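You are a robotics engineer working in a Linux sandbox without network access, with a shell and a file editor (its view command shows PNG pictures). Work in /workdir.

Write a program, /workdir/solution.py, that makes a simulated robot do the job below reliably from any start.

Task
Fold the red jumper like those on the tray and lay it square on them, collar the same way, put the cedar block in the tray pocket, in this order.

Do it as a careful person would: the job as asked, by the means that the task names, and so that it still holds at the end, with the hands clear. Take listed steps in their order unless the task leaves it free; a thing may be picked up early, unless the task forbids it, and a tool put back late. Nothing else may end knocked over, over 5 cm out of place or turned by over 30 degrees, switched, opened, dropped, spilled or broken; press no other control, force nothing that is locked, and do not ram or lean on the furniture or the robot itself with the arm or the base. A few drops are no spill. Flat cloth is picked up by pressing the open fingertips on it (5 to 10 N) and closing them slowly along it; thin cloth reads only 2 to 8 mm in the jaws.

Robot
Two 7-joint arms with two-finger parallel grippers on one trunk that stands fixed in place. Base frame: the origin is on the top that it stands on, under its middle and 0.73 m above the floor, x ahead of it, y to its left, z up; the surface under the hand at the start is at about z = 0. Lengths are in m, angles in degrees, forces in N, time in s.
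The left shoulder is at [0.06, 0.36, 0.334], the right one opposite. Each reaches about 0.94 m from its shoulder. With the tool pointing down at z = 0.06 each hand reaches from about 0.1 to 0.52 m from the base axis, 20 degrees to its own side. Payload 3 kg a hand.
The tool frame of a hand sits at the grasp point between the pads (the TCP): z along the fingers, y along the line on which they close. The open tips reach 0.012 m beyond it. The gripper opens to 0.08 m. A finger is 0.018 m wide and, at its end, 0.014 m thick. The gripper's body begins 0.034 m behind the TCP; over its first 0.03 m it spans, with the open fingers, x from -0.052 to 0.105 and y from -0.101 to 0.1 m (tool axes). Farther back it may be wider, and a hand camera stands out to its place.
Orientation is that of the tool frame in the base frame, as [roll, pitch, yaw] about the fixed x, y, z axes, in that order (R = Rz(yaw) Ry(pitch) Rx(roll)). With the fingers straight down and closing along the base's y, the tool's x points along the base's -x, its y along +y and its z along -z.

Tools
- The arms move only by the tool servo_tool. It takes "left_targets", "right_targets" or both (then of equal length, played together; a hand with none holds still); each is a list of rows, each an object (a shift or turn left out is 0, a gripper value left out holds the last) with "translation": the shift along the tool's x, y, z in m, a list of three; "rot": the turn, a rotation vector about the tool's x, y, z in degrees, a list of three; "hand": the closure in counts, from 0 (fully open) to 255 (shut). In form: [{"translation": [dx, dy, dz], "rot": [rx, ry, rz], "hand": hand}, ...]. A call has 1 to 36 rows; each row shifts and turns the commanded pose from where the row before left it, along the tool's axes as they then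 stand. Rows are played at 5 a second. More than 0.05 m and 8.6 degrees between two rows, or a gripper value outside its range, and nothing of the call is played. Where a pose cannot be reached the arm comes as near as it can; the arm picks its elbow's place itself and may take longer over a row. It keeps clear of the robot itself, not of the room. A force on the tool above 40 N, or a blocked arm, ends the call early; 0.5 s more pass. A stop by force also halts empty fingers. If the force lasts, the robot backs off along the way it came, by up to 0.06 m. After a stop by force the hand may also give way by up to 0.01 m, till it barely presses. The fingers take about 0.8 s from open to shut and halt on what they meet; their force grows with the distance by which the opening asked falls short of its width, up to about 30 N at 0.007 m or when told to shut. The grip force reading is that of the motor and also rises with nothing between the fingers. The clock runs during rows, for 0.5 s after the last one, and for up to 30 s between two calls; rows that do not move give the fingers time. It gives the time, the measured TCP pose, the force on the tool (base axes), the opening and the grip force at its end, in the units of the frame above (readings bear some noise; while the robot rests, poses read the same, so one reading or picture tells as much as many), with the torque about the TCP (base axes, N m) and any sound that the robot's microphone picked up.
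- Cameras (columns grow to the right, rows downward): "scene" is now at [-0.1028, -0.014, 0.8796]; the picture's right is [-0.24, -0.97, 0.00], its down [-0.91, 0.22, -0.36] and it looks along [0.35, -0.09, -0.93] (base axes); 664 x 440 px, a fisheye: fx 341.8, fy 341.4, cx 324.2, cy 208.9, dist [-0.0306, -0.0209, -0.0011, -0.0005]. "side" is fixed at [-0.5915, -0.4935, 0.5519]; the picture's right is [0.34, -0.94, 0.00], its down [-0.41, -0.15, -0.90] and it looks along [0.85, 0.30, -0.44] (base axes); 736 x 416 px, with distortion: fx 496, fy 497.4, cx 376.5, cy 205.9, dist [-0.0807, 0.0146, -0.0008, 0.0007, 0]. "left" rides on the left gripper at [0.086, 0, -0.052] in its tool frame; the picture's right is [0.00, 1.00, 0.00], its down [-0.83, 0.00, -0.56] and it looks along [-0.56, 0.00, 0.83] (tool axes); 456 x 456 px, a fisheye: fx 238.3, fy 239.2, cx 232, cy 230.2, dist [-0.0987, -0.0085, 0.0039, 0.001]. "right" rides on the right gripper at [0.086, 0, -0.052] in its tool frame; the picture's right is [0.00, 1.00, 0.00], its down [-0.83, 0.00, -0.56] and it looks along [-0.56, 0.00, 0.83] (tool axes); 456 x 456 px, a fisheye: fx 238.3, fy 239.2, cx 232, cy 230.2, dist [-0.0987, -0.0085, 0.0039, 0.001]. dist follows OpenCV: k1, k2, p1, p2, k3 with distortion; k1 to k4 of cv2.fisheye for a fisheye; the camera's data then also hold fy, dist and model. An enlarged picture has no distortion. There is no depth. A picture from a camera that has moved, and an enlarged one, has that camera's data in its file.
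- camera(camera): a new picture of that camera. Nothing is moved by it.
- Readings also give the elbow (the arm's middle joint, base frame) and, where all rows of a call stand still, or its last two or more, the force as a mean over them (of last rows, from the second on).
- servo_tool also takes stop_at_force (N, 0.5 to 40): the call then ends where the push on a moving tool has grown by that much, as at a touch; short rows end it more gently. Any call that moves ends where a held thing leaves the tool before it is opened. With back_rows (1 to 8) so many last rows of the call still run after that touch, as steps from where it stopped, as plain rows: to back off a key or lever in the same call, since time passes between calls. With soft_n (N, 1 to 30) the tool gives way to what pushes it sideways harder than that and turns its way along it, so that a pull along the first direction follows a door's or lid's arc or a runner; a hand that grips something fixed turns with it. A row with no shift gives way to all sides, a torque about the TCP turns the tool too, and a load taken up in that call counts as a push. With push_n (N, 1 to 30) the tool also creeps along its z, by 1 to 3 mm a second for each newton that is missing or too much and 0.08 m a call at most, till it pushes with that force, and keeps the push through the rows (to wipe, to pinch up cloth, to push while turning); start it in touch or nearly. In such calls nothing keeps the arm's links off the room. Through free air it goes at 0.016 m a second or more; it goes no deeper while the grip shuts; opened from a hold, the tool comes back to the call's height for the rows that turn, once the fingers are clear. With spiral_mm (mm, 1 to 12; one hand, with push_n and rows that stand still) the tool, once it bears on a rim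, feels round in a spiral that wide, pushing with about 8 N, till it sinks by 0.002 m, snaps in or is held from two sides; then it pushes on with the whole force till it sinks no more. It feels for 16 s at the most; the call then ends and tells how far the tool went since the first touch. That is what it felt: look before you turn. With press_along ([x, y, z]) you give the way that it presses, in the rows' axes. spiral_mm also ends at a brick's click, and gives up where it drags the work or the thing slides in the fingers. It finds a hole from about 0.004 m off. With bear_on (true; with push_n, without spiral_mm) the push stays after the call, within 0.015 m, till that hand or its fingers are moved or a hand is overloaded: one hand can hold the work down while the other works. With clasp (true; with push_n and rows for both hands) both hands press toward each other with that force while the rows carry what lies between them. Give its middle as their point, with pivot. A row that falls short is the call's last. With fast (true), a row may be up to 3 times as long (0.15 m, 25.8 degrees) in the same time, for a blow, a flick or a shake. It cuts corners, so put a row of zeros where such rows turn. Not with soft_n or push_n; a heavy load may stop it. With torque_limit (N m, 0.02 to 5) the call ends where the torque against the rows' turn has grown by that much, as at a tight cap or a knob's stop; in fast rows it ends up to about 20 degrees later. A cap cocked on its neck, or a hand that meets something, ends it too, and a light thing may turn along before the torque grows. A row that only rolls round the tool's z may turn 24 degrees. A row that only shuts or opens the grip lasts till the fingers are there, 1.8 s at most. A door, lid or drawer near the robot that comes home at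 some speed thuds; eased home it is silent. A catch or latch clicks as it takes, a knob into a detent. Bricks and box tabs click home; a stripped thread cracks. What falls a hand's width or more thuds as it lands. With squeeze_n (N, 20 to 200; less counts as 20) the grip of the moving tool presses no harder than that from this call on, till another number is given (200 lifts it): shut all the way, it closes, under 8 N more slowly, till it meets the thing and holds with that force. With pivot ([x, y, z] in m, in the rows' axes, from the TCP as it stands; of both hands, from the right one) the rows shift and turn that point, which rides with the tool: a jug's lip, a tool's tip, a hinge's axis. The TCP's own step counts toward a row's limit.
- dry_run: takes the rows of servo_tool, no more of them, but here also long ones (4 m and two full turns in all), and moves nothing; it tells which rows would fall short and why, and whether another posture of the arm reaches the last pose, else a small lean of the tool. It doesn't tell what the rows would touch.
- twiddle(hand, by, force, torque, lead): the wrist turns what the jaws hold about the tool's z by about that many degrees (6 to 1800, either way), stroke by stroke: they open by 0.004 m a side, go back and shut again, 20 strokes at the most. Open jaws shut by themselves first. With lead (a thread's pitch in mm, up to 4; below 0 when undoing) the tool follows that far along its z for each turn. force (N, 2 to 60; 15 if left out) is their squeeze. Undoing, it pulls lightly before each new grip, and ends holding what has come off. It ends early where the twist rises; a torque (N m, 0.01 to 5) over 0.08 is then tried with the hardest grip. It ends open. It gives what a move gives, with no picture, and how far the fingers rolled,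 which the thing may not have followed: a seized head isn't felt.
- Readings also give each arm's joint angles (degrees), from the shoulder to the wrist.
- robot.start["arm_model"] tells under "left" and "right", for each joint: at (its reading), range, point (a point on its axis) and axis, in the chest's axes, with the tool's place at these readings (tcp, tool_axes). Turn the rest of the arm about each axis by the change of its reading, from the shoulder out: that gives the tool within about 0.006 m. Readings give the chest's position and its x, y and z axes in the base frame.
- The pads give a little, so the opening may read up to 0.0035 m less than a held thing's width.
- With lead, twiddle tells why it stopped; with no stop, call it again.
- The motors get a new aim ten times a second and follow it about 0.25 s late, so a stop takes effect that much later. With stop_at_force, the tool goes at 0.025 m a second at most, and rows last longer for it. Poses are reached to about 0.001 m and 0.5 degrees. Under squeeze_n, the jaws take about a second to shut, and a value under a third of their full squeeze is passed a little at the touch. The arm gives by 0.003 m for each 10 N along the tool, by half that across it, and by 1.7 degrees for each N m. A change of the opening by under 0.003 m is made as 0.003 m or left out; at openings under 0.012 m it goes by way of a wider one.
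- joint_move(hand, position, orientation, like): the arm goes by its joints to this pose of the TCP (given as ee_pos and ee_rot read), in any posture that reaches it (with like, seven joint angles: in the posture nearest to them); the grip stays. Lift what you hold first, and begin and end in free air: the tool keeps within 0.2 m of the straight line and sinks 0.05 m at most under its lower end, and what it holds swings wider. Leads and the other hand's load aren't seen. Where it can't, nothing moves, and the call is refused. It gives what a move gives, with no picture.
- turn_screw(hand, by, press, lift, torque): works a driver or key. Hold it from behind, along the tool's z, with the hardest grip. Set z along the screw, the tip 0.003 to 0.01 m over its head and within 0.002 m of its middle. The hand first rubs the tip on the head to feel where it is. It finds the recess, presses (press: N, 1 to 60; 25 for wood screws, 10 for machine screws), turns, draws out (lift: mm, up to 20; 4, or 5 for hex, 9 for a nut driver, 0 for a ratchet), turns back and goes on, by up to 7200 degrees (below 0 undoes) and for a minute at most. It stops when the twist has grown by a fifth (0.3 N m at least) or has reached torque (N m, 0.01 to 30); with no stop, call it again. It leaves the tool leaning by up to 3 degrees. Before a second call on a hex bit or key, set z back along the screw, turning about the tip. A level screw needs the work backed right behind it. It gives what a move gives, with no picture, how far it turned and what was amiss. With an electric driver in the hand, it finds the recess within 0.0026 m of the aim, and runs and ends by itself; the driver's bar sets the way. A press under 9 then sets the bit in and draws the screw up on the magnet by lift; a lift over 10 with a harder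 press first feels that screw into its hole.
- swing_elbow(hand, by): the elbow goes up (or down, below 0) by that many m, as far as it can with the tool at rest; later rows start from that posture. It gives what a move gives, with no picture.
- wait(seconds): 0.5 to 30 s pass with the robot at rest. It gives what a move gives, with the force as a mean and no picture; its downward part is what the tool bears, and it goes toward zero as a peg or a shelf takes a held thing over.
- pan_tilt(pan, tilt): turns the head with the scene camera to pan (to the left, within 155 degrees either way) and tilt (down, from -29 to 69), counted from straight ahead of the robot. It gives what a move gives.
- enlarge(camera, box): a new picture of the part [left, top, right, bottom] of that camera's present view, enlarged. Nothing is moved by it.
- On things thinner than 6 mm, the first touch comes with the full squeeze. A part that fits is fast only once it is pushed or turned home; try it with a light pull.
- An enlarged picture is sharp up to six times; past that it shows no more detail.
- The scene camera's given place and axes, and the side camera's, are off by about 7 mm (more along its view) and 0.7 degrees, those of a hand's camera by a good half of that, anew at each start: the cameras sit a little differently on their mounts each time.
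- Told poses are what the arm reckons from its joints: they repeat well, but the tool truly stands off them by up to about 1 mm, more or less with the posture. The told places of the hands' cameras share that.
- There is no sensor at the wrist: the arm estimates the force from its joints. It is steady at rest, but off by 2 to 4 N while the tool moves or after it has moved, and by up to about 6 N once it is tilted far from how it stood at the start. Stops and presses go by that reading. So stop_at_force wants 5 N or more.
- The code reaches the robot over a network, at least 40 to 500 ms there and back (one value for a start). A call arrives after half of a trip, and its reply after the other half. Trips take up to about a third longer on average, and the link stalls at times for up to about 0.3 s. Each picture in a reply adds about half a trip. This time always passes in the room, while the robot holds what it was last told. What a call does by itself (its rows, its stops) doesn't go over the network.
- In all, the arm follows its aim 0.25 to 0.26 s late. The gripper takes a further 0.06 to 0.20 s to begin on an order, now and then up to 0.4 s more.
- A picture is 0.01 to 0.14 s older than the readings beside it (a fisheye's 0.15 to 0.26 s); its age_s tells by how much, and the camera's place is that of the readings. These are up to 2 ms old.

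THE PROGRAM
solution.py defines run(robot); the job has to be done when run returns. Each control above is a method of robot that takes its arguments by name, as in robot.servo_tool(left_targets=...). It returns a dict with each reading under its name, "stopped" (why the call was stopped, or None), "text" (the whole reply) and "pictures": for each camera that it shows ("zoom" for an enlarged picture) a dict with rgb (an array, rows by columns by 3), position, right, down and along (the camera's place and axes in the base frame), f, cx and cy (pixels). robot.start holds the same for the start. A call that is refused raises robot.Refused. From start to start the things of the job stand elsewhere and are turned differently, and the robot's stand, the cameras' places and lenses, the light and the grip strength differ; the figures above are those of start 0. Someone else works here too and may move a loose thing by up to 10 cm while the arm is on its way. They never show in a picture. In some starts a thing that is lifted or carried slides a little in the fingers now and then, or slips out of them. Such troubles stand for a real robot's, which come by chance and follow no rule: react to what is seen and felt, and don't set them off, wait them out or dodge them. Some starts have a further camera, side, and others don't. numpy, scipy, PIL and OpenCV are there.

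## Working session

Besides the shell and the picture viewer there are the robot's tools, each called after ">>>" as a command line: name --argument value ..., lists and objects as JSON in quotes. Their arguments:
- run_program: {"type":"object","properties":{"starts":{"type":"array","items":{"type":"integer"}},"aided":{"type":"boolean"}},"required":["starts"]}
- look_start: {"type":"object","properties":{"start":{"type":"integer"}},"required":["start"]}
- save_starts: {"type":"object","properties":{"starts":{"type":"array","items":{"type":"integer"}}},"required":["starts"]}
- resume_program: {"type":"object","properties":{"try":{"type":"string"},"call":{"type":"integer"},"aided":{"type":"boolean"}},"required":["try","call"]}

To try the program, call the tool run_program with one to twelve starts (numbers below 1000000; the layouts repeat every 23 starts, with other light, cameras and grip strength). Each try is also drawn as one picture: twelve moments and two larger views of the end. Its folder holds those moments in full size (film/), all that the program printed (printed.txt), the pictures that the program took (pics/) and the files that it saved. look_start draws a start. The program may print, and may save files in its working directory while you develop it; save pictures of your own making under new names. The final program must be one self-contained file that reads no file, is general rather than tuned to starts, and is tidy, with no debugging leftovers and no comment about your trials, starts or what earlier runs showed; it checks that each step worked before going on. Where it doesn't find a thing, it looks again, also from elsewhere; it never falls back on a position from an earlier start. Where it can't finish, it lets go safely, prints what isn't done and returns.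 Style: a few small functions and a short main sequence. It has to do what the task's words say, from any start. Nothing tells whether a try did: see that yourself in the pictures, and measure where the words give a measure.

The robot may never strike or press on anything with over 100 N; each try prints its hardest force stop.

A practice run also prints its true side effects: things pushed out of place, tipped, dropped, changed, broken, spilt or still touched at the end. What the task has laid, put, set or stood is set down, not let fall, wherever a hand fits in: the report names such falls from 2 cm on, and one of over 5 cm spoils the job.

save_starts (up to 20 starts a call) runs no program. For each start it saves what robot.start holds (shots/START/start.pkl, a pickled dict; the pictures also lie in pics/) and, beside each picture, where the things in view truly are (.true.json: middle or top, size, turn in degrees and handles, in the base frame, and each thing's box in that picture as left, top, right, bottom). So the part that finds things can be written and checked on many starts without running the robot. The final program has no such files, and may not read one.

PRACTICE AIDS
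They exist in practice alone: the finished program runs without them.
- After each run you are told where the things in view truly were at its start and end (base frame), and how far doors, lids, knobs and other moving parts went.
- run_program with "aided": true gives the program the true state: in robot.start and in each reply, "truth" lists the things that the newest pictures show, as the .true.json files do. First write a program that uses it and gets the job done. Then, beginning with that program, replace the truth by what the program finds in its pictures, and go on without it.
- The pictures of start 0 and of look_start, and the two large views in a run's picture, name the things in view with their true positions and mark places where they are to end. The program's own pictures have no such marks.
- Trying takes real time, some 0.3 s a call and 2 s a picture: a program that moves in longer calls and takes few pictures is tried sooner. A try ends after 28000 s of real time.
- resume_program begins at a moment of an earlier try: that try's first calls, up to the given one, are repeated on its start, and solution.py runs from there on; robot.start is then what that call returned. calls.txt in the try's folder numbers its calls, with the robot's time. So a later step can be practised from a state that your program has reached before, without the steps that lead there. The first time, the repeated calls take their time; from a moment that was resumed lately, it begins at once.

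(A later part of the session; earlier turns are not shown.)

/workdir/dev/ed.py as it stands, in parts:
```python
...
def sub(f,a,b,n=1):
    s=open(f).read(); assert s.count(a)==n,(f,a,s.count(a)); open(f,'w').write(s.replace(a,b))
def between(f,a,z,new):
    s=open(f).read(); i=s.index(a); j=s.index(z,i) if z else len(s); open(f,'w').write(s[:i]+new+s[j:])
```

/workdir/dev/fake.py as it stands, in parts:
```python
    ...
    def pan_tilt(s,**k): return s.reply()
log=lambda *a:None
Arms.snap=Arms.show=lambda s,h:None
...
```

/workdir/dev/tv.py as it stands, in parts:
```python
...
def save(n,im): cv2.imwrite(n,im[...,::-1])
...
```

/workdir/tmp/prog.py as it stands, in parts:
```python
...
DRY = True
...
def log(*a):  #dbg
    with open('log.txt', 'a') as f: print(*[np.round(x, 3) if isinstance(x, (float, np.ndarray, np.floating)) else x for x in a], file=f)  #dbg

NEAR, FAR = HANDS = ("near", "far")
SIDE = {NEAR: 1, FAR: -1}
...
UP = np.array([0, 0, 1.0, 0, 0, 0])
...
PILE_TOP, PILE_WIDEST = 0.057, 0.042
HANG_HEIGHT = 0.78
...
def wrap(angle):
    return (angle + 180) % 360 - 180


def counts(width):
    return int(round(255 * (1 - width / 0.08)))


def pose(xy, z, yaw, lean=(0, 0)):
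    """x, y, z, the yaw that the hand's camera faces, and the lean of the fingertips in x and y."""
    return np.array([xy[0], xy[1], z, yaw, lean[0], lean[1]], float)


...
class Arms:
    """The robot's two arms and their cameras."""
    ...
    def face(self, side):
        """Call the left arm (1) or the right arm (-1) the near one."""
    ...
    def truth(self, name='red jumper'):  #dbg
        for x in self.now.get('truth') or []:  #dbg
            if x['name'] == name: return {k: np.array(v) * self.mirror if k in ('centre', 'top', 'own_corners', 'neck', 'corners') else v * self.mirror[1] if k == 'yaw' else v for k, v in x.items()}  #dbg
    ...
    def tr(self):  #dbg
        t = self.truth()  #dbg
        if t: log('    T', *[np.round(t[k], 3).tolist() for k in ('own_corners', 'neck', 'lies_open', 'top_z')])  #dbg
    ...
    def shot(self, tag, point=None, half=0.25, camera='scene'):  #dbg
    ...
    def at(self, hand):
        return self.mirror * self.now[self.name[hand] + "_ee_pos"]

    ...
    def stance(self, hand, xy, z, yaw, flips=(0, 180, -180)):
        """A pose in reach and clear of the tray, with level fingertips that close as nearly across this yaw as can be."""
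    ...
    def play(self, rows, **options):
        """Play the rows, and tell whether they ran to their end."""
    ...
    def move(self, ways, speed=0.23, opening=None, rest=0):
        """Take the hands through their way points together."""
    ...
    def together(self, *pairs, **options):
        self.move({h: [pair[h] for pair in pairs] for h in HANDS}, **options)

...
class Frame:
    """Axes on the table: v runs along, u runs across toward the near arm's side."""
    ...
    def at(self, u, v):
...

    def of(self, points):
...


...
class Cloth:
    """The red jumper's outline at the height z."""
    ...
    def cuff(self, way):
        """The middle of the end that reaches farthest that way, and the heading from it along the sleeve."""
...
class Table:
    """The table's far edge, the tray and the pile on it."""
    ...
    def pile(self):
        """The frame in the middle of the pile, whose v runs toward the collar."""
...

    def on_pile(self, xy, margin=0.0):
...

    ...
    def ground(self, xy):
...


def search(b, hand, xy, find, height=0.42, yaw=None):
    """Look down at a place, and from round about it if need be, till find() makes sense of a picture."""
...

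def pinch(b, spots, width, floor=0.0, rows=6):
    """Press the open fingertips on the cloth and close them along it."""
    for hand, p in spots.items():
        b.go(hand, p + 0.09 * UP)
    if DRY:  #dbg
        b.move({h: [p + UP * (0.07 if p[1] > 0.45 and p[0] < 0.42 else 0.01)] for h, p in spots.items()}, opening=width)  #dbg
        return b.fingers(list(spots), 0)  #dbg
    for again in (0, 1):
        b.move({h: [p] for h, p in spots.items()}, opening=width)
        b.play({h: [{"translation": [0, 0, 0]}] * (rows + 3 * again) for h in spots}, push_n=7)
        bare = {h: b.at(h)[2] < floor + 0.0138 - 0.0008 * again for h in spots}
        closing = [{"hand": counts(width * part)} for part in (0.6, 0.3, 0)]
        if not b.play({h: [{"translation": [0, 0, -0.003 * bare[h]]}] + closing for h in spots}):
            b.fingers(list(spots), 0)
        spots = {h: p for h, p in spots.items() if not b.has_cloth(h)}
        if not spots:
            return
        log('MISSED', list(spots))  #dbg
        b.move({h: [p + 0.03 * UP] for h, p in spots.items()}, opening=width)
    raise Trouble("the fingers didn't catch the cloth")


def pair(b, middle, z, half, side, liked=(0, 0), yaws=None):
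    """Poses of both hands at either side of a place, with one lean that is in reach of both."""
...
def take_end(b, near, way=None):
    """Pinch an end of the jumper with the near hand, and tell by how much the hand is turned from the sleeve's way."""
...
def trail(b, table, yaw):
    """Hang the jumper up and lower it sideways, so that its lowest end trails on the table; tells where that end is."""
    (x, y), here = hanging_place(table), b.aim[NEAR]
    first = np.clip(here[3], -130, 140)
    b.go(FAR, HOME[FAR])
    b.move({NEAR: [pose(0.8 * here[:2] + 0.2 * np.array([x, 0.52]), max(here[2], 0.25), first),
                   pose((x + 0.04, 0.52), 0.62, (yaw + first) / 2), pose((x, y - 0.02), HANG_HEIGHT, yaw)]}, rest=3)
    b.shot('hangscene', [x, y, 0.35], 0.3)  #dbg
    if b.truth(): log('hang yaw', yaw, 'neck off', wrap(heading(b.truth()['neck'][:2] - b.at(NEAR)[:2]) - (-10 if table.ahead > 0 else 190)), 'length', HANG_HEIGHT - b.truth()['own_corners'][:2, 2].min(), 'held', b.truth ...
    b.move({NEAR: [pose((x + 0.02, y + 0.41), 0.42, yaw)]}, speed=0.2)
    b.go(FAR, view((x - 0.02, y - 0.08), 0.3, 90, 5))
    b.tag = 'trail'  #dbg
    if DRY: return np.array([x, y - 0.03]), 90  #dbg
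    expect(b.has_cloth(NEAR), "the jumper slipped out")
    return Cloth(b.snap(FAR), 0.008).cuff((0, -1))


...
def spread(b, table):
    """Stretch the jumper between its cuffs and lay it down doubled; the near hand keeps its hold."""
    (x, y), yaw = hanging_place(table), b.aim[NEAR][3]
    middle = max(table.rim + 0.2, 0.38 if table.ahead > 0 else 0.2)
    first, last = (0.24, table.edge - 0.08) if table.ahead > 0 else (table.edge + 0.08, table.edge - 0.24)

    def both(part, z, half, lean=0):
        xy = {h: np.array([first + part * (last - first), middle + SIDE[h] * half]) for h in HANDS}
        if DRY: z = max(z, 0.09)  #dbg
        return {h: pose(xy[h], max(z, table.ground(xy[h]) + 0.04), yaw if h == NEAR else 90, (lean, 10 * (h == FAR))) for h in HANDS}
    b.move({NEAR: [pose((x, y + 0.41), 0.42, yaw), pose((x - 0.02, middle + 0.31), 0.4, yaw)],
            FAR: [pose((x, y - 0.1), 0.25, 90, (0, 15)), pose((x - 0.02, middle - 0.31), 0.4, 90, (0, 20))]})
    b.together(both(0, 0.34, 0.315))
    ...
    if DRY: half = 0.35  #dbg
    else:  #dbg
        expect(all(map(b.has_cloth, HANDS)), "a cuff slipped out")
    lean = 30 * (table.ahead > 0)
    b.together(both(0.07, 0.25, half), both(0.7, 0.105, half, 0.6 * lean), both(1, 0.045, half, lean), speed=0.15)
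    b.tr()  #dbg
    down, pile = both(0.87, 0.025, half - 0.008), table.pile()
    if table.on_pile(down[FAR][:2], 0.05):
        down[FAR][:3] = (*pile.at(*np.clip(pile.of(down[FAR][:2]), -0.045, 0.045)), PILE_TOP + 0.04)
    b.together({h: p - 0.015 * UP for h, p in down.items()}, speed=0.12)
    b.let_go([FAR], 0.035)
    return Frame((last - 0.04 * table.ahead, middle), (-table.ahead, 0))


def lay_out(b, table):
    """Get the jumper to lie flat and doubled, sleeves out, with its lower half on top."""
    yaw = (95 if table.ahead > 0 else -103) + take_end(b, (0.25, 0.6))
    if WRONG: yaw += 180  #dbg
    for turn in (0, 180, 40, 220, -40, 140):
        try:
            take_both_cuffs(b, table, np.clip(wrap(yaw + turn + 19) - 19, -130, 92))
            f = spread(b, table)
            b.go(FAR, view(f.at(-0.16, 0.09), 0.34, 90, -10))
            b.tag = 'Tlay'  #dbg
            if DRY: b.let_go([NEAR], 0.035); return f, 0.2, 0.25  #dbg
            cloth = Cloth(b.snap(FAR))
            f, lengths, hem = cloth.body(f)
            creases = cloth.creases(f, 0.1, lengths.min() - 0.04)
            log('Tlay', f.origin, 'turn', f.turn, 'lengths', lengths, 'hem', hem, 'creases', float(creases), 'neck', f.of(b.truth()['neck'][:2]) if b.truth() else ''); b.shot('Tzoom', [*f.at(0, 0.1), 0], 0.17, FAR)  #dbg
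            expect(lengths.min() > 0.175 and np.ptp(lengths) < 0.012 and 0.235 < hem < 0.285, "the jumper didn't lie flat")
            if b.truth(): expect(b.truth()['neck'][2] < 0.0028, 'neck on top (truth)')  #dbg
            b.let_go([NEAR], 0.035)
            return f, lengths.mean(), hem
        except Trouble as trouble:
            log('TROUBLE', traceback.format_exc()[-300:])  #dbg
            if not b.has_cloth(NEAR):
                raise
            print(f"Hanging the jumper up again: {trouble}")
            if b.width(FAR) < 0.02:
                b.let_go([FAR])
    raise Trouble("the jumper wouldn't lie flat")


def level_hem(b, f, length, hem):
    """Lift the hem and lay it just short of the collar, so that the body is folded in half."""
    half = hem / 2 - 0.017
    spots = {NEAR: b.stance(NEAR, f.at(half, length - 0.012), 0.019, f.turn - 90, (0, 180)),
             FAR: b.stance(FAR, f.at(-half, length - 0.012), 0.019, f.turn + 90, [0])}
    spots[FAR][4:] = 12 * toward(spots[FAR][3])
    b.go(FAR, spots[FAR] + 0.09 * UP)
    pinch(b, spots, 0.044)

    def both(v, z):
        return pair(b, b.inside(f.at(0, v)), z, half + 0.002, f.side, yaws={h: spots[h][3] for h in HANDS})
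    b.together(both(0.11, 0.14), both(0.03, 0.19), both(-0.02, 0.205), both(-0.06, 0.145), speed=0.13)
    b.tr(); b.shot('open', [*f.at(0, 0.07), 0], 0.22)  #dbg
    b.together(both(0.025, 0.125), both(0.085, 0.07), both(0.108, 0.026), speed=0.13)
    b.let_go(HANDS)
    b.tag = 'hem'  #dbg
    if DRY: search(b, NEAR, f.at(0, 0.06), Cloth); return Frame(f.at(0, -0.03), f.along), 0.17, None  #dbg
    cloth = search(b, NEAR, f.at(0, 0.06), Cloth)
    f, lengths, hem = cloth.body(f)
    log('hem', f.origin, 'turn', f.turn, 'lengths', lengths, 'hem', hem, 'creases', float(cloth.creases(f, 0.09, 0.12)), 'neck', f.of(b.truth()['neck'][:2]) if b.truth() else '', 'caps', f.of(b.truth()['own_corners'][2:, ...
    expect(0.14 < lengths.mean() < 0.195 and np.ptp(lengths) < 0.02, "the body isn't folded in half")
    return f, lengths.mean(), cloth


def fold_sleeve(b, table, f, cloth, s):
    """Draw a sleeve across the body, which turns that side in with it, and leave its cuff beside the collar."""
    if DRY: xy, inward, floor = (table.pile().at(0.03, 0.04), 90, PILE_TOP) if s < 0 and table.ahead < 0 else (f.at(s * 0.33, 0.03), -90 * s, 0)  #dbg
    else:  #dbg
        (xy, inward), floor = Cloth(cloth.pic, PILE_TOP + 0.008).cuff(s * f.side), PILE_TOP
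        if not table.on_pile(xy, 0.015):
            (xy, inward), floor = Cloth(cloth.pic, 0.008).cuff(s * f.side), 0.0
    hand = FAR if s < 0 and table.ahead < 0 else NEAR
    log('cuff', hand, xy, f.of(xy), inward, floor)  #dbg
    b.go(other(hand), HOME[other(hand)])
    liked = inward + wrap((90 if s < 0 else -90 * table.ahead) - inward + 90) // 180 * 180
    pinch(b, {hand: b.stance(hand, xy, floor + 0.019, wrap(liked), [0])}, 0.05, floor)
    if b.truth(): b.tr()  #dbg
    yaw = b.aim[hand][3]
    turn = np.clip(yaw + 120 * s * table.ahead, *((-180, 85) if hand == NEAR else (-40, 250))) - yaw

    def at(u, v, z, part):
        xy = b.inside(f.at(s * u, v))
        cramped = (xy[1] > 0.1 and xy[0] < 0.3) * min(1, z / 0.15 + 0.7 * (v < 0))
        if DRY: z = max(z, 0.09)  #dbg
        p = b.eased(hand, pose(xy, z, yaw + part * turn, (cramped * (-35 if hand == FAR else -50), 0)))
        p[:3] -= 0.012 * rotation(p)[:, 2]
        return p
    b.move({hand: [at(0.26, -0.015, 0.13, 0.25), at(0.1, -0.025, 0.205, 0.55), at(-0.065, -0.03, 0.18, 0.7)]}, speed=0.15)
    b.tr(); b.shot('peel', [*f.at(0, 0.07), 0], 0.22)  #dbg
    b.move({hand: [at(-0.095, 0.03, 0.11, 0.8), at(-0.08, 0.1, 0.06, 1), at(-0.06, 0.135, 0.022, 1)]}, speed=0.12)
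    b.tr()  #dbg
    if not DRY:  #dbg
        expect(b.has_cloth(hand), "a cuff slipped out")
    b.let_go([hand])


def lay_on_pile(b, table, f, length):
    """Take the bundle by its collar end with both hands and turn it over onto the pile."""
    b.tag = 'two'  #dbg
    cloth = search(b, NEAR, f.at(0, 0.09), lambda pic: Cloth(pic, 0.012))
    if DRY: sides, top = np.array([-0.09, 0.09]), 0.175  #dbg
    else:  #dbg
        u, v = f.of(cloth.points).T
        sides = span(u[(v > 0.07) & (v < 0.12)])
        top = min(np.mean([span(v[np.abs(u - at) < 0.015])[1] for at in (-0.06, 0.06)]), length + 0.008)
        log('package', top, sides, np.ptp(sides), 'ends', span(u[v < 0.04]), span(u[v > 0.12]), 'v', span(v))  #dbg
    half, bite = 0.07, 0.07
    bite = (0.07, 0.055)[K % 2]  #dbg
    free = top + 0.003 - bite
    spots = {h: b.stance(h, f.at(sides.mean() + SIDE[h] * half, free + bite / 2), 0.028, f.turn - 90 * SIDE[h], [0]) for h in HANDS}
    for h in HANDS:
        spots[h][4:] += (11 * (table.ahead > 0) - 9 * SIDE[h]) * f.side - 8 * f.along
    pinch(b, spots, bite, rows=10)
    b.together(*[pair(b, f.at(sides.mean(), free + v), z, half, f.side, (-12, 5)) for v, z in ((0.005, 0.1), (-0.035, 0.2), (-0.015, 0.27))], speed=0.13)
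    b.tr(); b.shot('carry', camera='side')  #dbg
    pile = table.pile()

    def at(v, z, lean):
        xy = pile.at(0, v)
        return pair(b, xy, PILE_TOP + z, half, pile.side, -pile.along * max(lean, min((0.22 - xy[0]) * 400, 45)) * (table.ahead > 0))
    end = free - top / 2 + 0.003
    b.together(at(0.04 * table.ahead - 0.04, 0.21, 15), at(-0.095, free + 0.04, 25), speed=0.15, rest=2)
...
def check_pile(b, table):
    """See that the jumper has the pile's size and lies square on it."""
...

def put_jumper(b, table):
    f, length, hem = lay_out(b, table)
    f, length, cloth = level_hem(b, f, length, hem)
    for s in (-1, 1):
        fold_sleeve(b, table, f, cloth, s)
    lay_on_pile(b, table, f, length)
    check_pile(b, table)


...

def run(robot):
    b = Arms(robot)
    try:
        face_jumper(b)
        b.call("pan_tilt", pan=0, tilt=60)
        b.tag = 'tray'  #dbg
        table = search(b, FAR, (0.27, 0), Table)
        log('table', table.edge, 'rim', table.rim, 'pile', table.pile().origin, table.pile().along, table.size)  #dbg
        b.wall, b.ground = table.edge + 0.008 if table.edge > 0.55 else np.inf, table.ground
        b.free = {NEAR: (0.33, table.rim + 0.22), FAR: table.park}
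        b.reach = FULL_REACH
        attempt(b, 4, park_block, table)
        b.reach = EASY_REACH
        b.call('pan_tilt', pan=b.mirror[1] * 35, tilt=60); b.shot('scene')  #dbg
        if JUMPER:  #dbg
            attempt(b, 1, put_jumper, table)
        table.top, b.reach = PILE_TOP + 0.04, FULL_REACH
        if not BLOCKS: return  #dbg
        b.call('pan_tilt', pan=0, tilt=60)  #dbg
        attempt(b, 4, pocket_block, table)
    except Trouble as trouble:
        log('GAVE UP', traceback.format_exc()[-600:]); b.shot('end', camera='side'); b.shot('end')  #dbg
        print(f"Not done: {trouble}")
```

View /workdir/tmp/m.png

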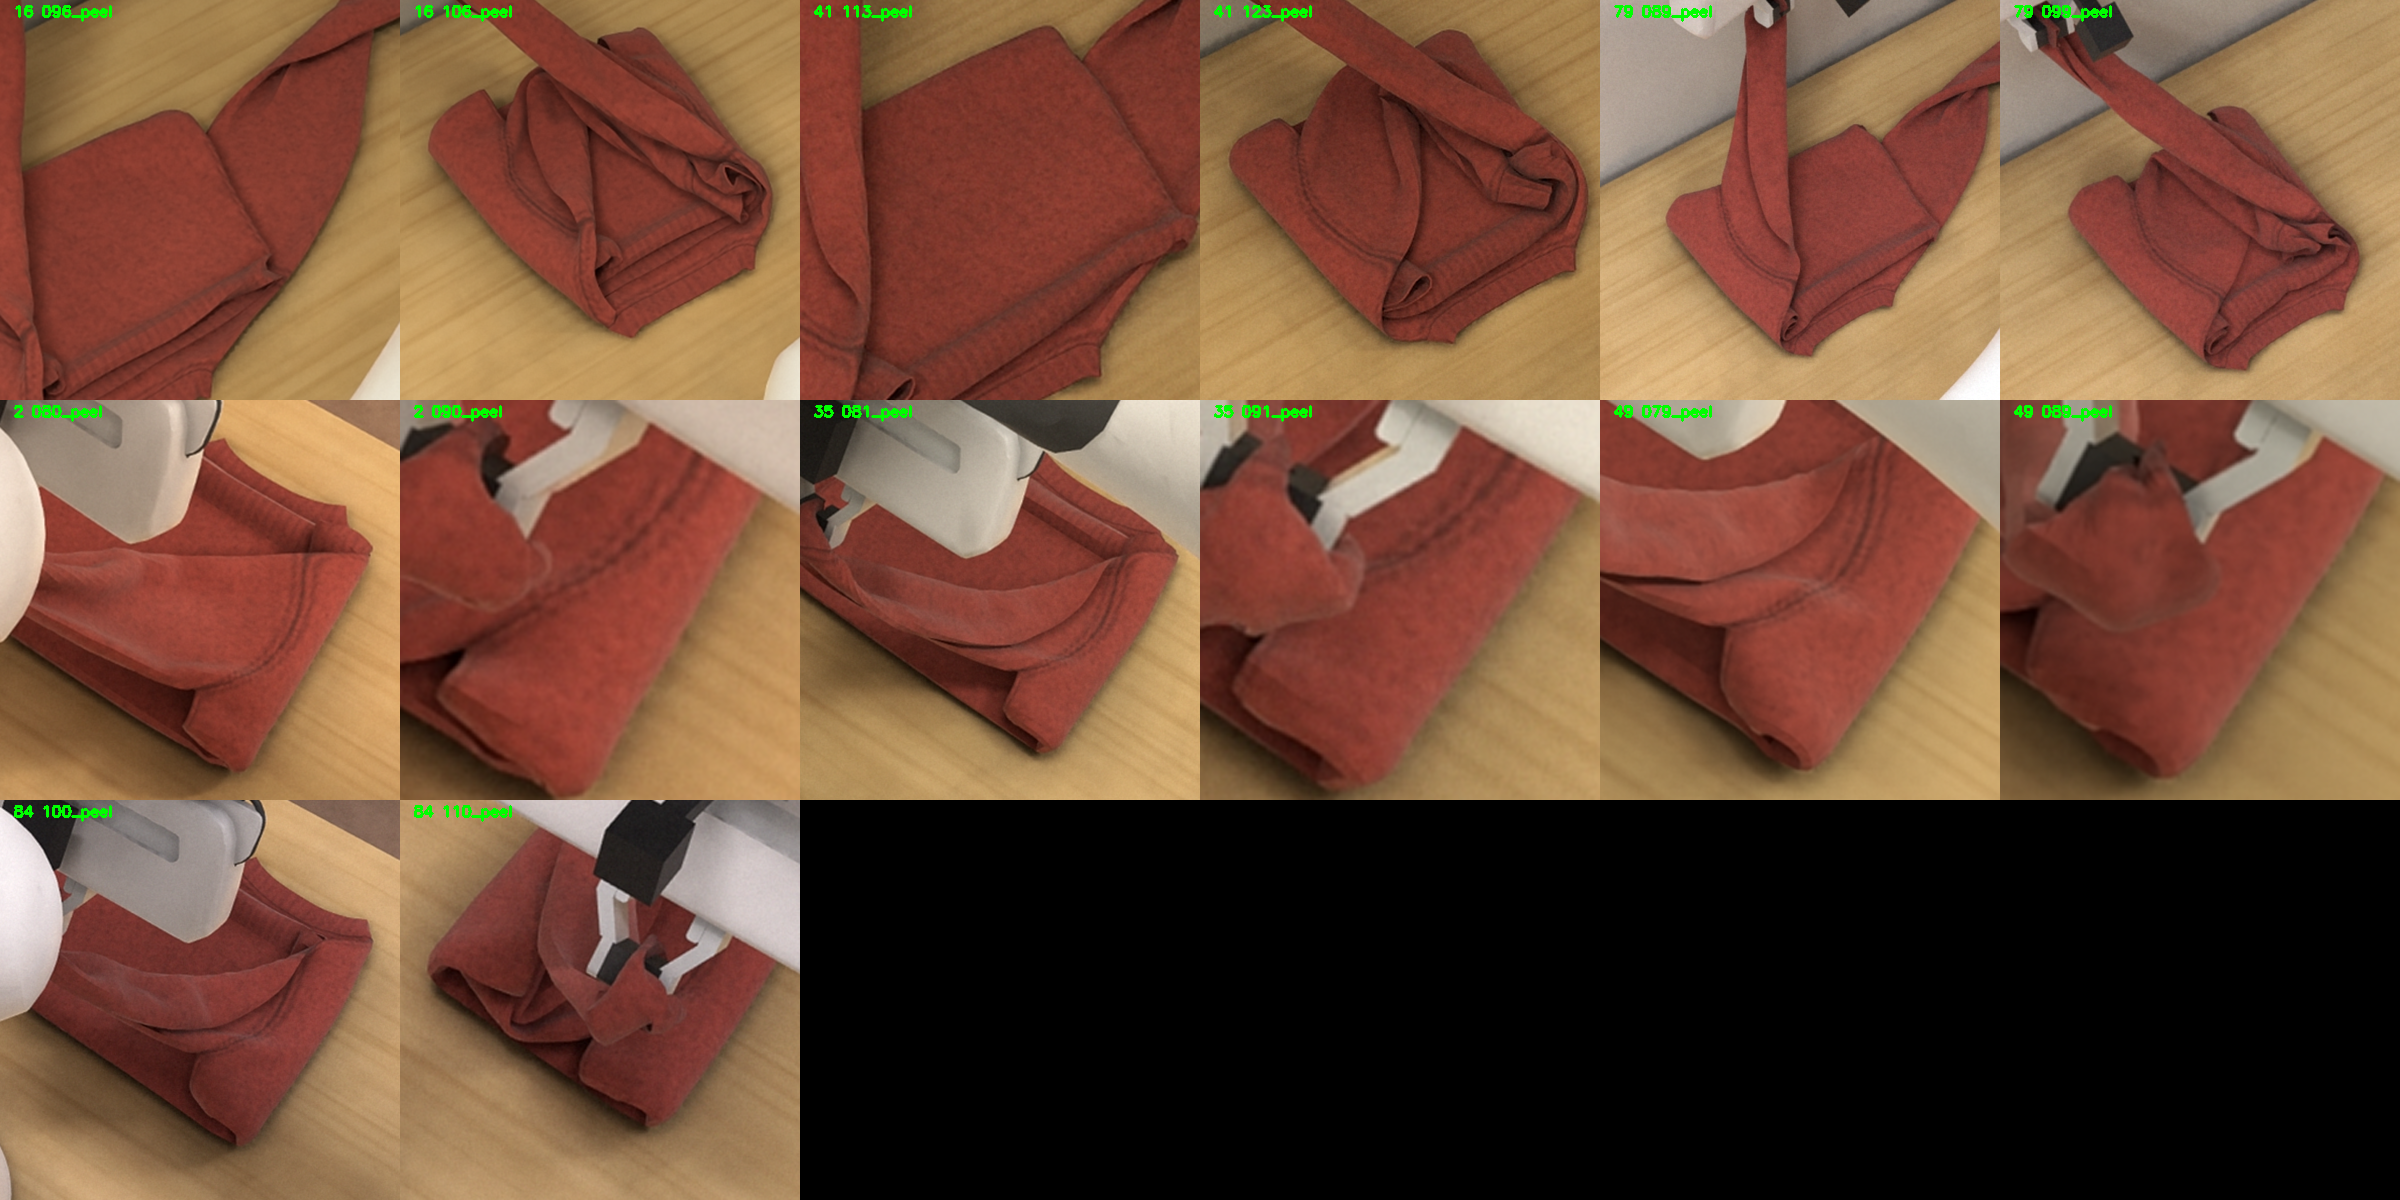

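```bash
cd /workdir; grep -B16 "^Tlay" runs/028_start31/log.txt | cut -c1-170; cat dev/ed.py; cat fin/make.py; cat dev/fs.py
```

```text
taut 0.38
    T [[0.487, -0.201, 0.336], [0.491, 0.591, 0.334], [0.478, 0.356, 0.172], [0.482, 0.035, 0.175]] [0.482, 0.195, 0.127] 0.18 0.352
[50] servo_tool real 60 sim 111.1  
    near [0.168 0.58  0.046] [-103.  -10.  -20.] F [0.4, -0.5, -0.6] w 0.0032 q [-13, 8, -46, 167, 14, 31, -177] elb [0.14 0.44 0.64] 
    far [ 0.169 -0.178  0.07 ] [ 90. -21. -25.] F [2.3, -0.8, 0.8] w 0.005 q [67, 0, -10, 167, 6, 44, -38] elb [ 0.11 -0.29  0.65] 
    T [[0.168, -0.193, 0.077], [0.169, 0.583, 0.038], [0.31, 0.356, 0.001], [0.306, 0.031, 0.001]] [0.354, 0.193, 0.002] 0.63 0.084
[51] servo_tool real 25 sim 112.7  
    near [0.211 0.572 0.025] [-103.  -10.  -14.] F [-1.7, -0.3, -0.4] w 0.0032 q [-12, 14, -33, 166, 28, 22, -177] elb [0.19 0.44 0.62] 
    far [ 0.242 -0.165  0.082] [ 90. -17.  -9.] F [-0.6, 0.1, -1.9] w 0.005 q [60, -3, -15, 167, 9, 35, -54] elb [ 0.11 -0.32  0.65] 
[52] servo_tool real 18 sim 113.8  
    far [ 0.242 -0.165  0.082] [ 90. -17.  -9.] F [-0.4, -0.3, -1.6] w 0.0349 q [60, -3, -15, 167, 9, 35, -54] elb [ 0.11 -0.31  0.65] 
[53] servo_tool real 16 sim 115.0  
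    far [ 0.242 -0.164  0.172] [ 90. -17.  -9.] F [0.0, 0.4, -0.1] w 0.0349 q [59, -23, -17, 166, -1, 54, -45] elb [ 0.05 -0.42  0.66] 
[54] joint_move real 28 sim 117.0  
    far [0.299 0.134 0.303] [90.  0. 10.] F [-1.1, -1.3, 0.7] w 0.0349 q [62, -2, 1, 128, 6, 45, -31] elb [ 0.09 -0.3   0.65] 
    T [[0.228, -0.179, 0.07], [0.212, 0.575, 0.016], [0.31, 0.355, 0.001], [0.306, 0.032, 0.001]] [0.354, 0.193, 0.002] 0.62 0.081
Tlay [0.211 0.198] turn -0.971 lengths [0.2 0.2] hem 0.246 creases 0.019 neck [-0.003  0.143]
A,B,C='/workdir/fin/a_arms.py','/workdir/fin/b_see.py','/workdir/fin/c_job.py'
def sub(f,a,b,n=1):
    s=open(f).read(); assert s.count(a)==n,(f,a,s.count(a)); open(f,'w').write(s.replace(a,b))
def between(f,a,z,new):
    s=open(f).read(); i=s.index(a); j=s.index(z,i) if z else len(s); open(f,'w').write(s[:i]+new+s[j:])
# make.py [final] [NAME=VALUE ...]: lines ending in #dbg are dropped for the final; a line whose indent ends in "  \" belongs to a #dbg branch above it
import sys,re
src=''.join(open(f'/workdir/fin/{n}.py').read() for n in ('a_arms','b_see','c_job'))
final='final' in sys.argv
out=[]
for l in src.split('\n'):
    m=re.match(r'^( *)  \\(.*)$',l)
    if l.rstrip().endswith('#dbg') and final: continue
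    if m: l=m.group(1)+('' if final else '    ')+m.group(2)
    out.append(l)
src='\n'.join(out)
if not final:
    flags=dict(SURVEY='False',DRY='False',WRONG='False',JUMPER='True',BLOCKS='True'); flags.update(a.split('=',1) for a in sys.argv[1:] if '=' in a)
    src=src.replace("K = START // 23  #dbg","K = START // 23  #dbg\n"+'\n'.join(f'{k} = {v}' for k,v in flags.items()))
compile(src,'solution.py','exec')
open('/workdir/tmp/prog.py' if 'tmp' in sys.argv else '/workdir/solution.py','w').write(src)
print(len(out),'lines')
import re,collections
D=collections.OrderedDict(); n=None
for l in open('/workdir/tmp/f.txt'):
    if l.startswith('=='): n=l.split()[1]+l.split()[2]; continue
    m=re.match(r'  (\S+) (.*?) (-?\d\.\d+) (.*)',l)
    if not m: D.setdefault((l.strip()[:80],''),[]).append((0,n,'')); continue
    D.setdefault((m[1],m[2]),[]).append((float(m[3]),n,m[4]))
for k,v in sorted(D.items(),key=lambda kv:[int(x) for x in re.findall(r':(\d+)',kv[0][0])]): v.sort(); print(*k,v[0][0],v[0][2],'|',' '.join(x[1] for x in v))
```

```bash
cd /workdir; cp -r fin fin_028; python3 - <<'E'
exec(open('/workdir/dev/ed.py').read())
sub(C,"yaw = (95 if table.ahead > 0 else -103) + take_end(b, (0.25, 0.6))","yaw = 30 * table.ahead - 90 + take_end(b, (0.25, 0.6))")
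sub(C,"for turn in (0, 180, 40, 220, -40, 140):","for turn in (0, 40, 180, 220)[:TRIES]:  #dbg\n    #for turn in (0, 40, 180, 220):")
sub(C,"pose((x, y - 0.02), HANG_HEIGHT, yaw)]}, rest=3)","pose((x, y - 0.08), HANG_HEIGHT, yaw)]}, rest=3)")
sub(C,"b.move({NEAR: [pose((x + 0.02, y + 0.41), 0.42, yaw)]}, speed=0.2)","b.move({NEAR: [pose((x, y + dy), z, yaw) for dy, z in ((-0.04, 0.73), (0.08, 0.71), (0.41, 0.42))]}, speed=0.18)")
sub(C,"(0.24, table.edge - 0.08) if","(0.23, table.edge - 0.095) if")
sub(C,"np.clip(pile.of(down[FAR][:2]), -0.045, 0.045)","np.clip(pile.of(down[FAR][:2]), (-0.025, -0.01), (0.025, 0.01))")
sub(C,"b.together(both(0.025, 0.125), both(0.085, 0.07), both(0.108, 0.026), speed=0.13)","b.together(both(0.03, 0.125), both(0.095, 0.07), both(0.122, 0.026), speed=0.13)")
sub(C,"return Frame(f.at(0, -0.03), f.along), 0.17, None  #dbg","return Frame(f.at(0, -0.035), f.along), 0.175  #dbg")
sub(C,"    return f, lengths.mean(), cloth\n","    return f, lengths.mean()\n")
between(C,"def fold_sleeve(","    if b.truth(): b.tr()  #dbg\n    yaw = b.aim[hand][3]",'''def fold_sleeve(b, table, f, s):
    """Draw a sleeve across the body, which turns that side in with it, and leave its cuff beside the collar."""
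    hand, yaw, xy = FAR if s < 0 and table.ahead < 0 else NEAR, 90 if s < 0 else -90 * table.ahead, f.at(s * 0.34, 0.05)
    level = table.ground(xy) + 0.008
    b.tag = 'cuffview'  #dbg
    if DRY: search(b, hand, xy, Cloth, level + 0.3, yaw); xy, inward = (table.pile().at(0.025, 0.01), 100) if s < 0 and table.ahead < 0 else (f.at(s * 0.36, 0.03), -90 * s)  #dbg
    else:  #dbg
      \\xy, inward = search(b, hand, xy, lambda pic: Cloth(pic, level).cuff(s * f.side), level + 0.3, yaw)
    floor = PILE_TOP * table.on_pile(xy)
    log('cuff', hand, xy, f.of(xy), inward, floor)  #dbg
    pinch(b, {hand: b.stance(hand, xy, floor + 0.019, yaw + wrap(2 * (inward - yaw)) / 2, [0])}, 0.05, floor)
''')
sub(C,"""    b.move({hand: [at(0.26, -0.015, 0.13, 0.25), at(0.1, -0.025, 0.205, 0.55), at(-0.065, -0.03, 0.18, 0.7)]}, speed=0.15)""",
"""    slack = 0.014 if s < 0 else 0.035 * (table.ahead < 0)
    b.move({hand: [at(0.26, -0.015, 0.13 - slack / 2, 0.25), at(0.1, -0.025, 0.205 - slack, 0.55), at(-0.065, -0.03, 0.18 - slack, 0.7)]}, speed=0.15)""")
sub(C,"at(-0.095, 0.03, 0.11, 0.8), at(-0.08, 0.1, 0.06, 1), at(-0.06, 0.135, 0.022, 1)","at(-0.08, 0.03, 0.105, 0.8), at(-0.068, 0.1, 0.06, 1), at(-0.055, 0.135, 0.022, 1)")
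sub(C,"f, length, cloth = level_hem(b, f, length, hem)","f, length = level_hem(b, f, length, hem)\n    save(b, table, 'hem', f, length)  #dbg")
sub(C,"fold_sleeve(b, table, f, cloth, s)\n    lay_on","fold_sleeve(b, table, f, s)\n    save(b, table, 'two', f, length)  #dbg\n    lay_on")
between(C,"    half, bite = 0.07, 0.07","    b.together(*[pair(b, f.at(sides.mean(), free + v)",'''    half, bite, inset, lean, steps = 0.065, 0.06, 0.022, 3, 1
    if VAR == 1: steps = 3  #dbg
    if VAR == 2: bite, inset, lean, steps = 0.07, 0.003, 3, 3  #dbg
    free = top - inset - bite
    spots = {h: b.stance(h, f.at(sides.mean() + SIDE[h] * half, free + bite / 2), 0.028, f.turn - 90 * SIDE[h], [0]) for h in HANDS}
    for h in HANDS:
        spots[h][4:] += (11 * (table.ahead > 0) - 10 * SIDE[h]) * f.side - lean * f.along
    pinch(b, spots, bite, rows=10, steps=steps, force=9)
''')
sub(C,"def pinch(b, spots, width, floor=0.0, rows=6):","def pinch(b, spots, width, floor=0.0, rows=6, steps=1, force=7):")
sub(C,"for h in spots}, push_n=7)\n","for h in spots}, push_n=force)\n        for part in np.linspace(1, 0, steps + 1)[1:-1]:\n            b.play({h: [{\"hand\": counts(width * part)}] + [{\"translation\": [0, 0, 0]}] * 4 for h in spots}, push_n=force)\n")
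sub(C,'for part in (0.6, 0.3, 0)]','for part in np.array([0.6, 0.3, 0]) / steps]')
sub(C,"def put_jumper(b, table):",'''def save(b, table, tag, f, length):  #dbg
    T = {**vars(table), 'tray': (table.tray.origin, table.tray.along)}  #dbg
    pickle.dump(dict(T=T, f=(f.origin, f.along), length=length, aim=b.aim, n=b.n, side=b.mirror[1], wall=b.wall, free=b.free, now={k: v for k, v in b.now.items() if k != 'pictures'}, start={k: b.robot.start[k] for k in ('arm_model', 'chest position')}, cams=list(b.robot.start['pictures'])), open(f'state_{tag}_{b.n}.pk', 'wb'))  #dbg
#dbg
def resumed(robot):  #dbg
    S = pickle.load(open('/workdir/runs/' + RESUME, 'rb'))  #dbg
    robot.start.update({**S['now'], **S['start'], **robot.start, 'pictures': dict.fromkeys(S['cams'])})  #dbg
    b = Arms(robot); b.face(int(S['side'])); b.aim, b.n, b.wall, b.free = S['aim'], S['n'], S['wall'], S['free']  #dbg
    table = Table.__new__(Table); vars(table).update(S['T']); table.tray = Frame(*S['T']['tray']); b.ground = table.ground; f = Frame(*S['f'])  #dbg
    b.shot('scene')  #dbg
    try:  #dbg
        if 'state_hem' in RESUME:  #dbg
            for s in (-1, 1): fold_sleeve(b, table, f, s)  #dbg
        lay_on_pile(b, table, f, S['length']); check_pile(b, table)  #dbg
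    except Trouble: log('GAVE UP', traceback.format_exc()[-600:])  #dbg
#dbg
def put_jumper(b, table):''')
sub(C,"def run(robot):\n","def run(robot):\n    if RESUME: return resumed(robot)  #dbg\n")
sub('/workdir/fin/make.py',"BLOCKS='True')","BLOCKS='True',RESUME='None',VAR='K%3',TRIES='4')")
E
export OMP_NUM_THREADS=1; python3 fin/make.py tmp DRY=True BLOCKS=False; sed -i 's/^log=lambda \*a:None/log=save=lambda *a:None/' dev/fake.py; python3 dev/fake.py all > tmp/f.txt 2>&1; python3 dev/fs.py; grep -n "" tmp/prog.py | sed -n '700,790p' | cut -c1-120 | grep -E "pinch\(|together|move\(|search\("
```

```text
938 lines
lay_on_pile:766/pinch:551 arms w7-w7 -0.021 [[0.3, 0.27, 0.12], [0.31, 0.14, 0.12]] | 8B 17B 6B 2B 15B 19B
lay_on_pile:766/pinch:553 arms w7-w7 -0.023 [[0.34, 0.34, 0.02], [0.34, 0.21, 0.02]] | 17B 6B 8B 2B 15B
lay_on_pile:766/pinch:554 arms w7-w7 -0.023 [[0.34, 0.34, 0.02], [0.34, 0.21, 0.02]] | 17B 6B 8B 2B 15B
lay_on_pile:767 arms w7-w7 0.002 [[0.33, 0.34, 0.04], [0.33, 0.21, 0.04]] | 17B 6B 8B 2B
lay_on_pile:781 SWING near 0.0 [[0.27, 0.05, 0.2], [0.31, -0.07, 0.2]] | 0A 19B
lay_on_pile:782 SWING near 0.0 [[0.36, 0.24, 0.26], [0.36, -0.16, 0.26]] | 13A 5A 7A 9A
face_jumper:905/search:537 SWING far 0.0 [[0.4, 0.45, 0.29], [0.4, -0.28, 0.24]] | 13A
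face_jumper:905/search:537 near backwall -0.013 [[0.34, 0.4, 0.3], [0.48, 0.09, 0.32]] | 19B
face_jumper:905/search:539 near backwall -0.013 [[0.34, 0.4, 0.3], [0.4, -0.28, 0.24]] | 19B
700:    pinch(b, spots, 0.044)
704:    b.together(both(0.11, 0.14), both(0.03, 0.19), both(-0.02, 0.205), both(-0.06, 0.145), speed=0.13)
706:    b.together(both(0.03, 0.125), both(0.095, 0.07), both(0.122, 0.026), speed=0.13)
709:    if DRY: search(b, NEAR, f.at(0, 0.06), Cloth); return Frame(f.at(0, -0.035), f.along), 0.175  #dbg
710:    cloth = search(b, NEAR, f.at(0, 0.06), Cloth)
722:    if DRY: search(b, hand, xy, Cloth, level + 0.3, yaw); xy, inward = (table.pile().at(0.025, 0.01), 100) if s < 0 
724:        xy, inward = search(b, hand, xy, lambda pic: Cloth(pic, level).cuff(s * f.side), level + 0.3, yaw)
727:    pinch(b, {hand: b.stance(hand, xy, floor + 0.019, yaw + wrap(2 * (inward - yaw)) / 2, [0])}, 0.05, floor)
740:    b.move({hand: [at(0.26, -0.015, 0.13 - slack / 2, 0.25), at(0.1, -0.025, 0.205 - slack, 0.55), at(-0.065, -0.03,
742:    b.move({hand: [at(-0.08, 0.03, 0.105, 0.8), at(-0.068, 0.1, 0.06, 1), at(-0.055, 0.135, 0.022, 1)]}, speed=0.12)
752:    cloth = search(b, NEAR, f.at(0, 0.09), lambda pic: Cloth(pic, 0.012))
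766:    pinch(b, spots, bite, rows=10, steps=steps, force=9)
767:    b.together(*[pair(b, f.at(sides.mean(), free + v), z, half, f.side, (-12, 5)) for v, z in ((0.005, 0.1), (-0.035
775:    b.together(at(0.04 * table.ahead - 0.04, 0.21, 15), at(-0.095, free + 0.04, 25), speed=0.15, rest=2)
777:    b.together(at(-0.095, free + 0.008, 25), at(-0.06, free, 25), at(end - 0.025, 0.072, 25), at(end, 0.043, 25), sp
781:    b.together(at(end + 0.01, 0.052, 20), at(end + 0.07, 0.05, 10), at(end + 0.08, 0.14, 10), speed=0.1)
782:    b.move({h: [pose((0.36, pile.origin[1] + 0.2 * SIDE[h]), 0.26, -70 * SIDE[h])] for h in HANDS})
788:    table.tray, cloth = search(b, FAR, (max(table.pile().origin[0], 0.25), table.pile().origin[1]), lambda pic: (fin
```

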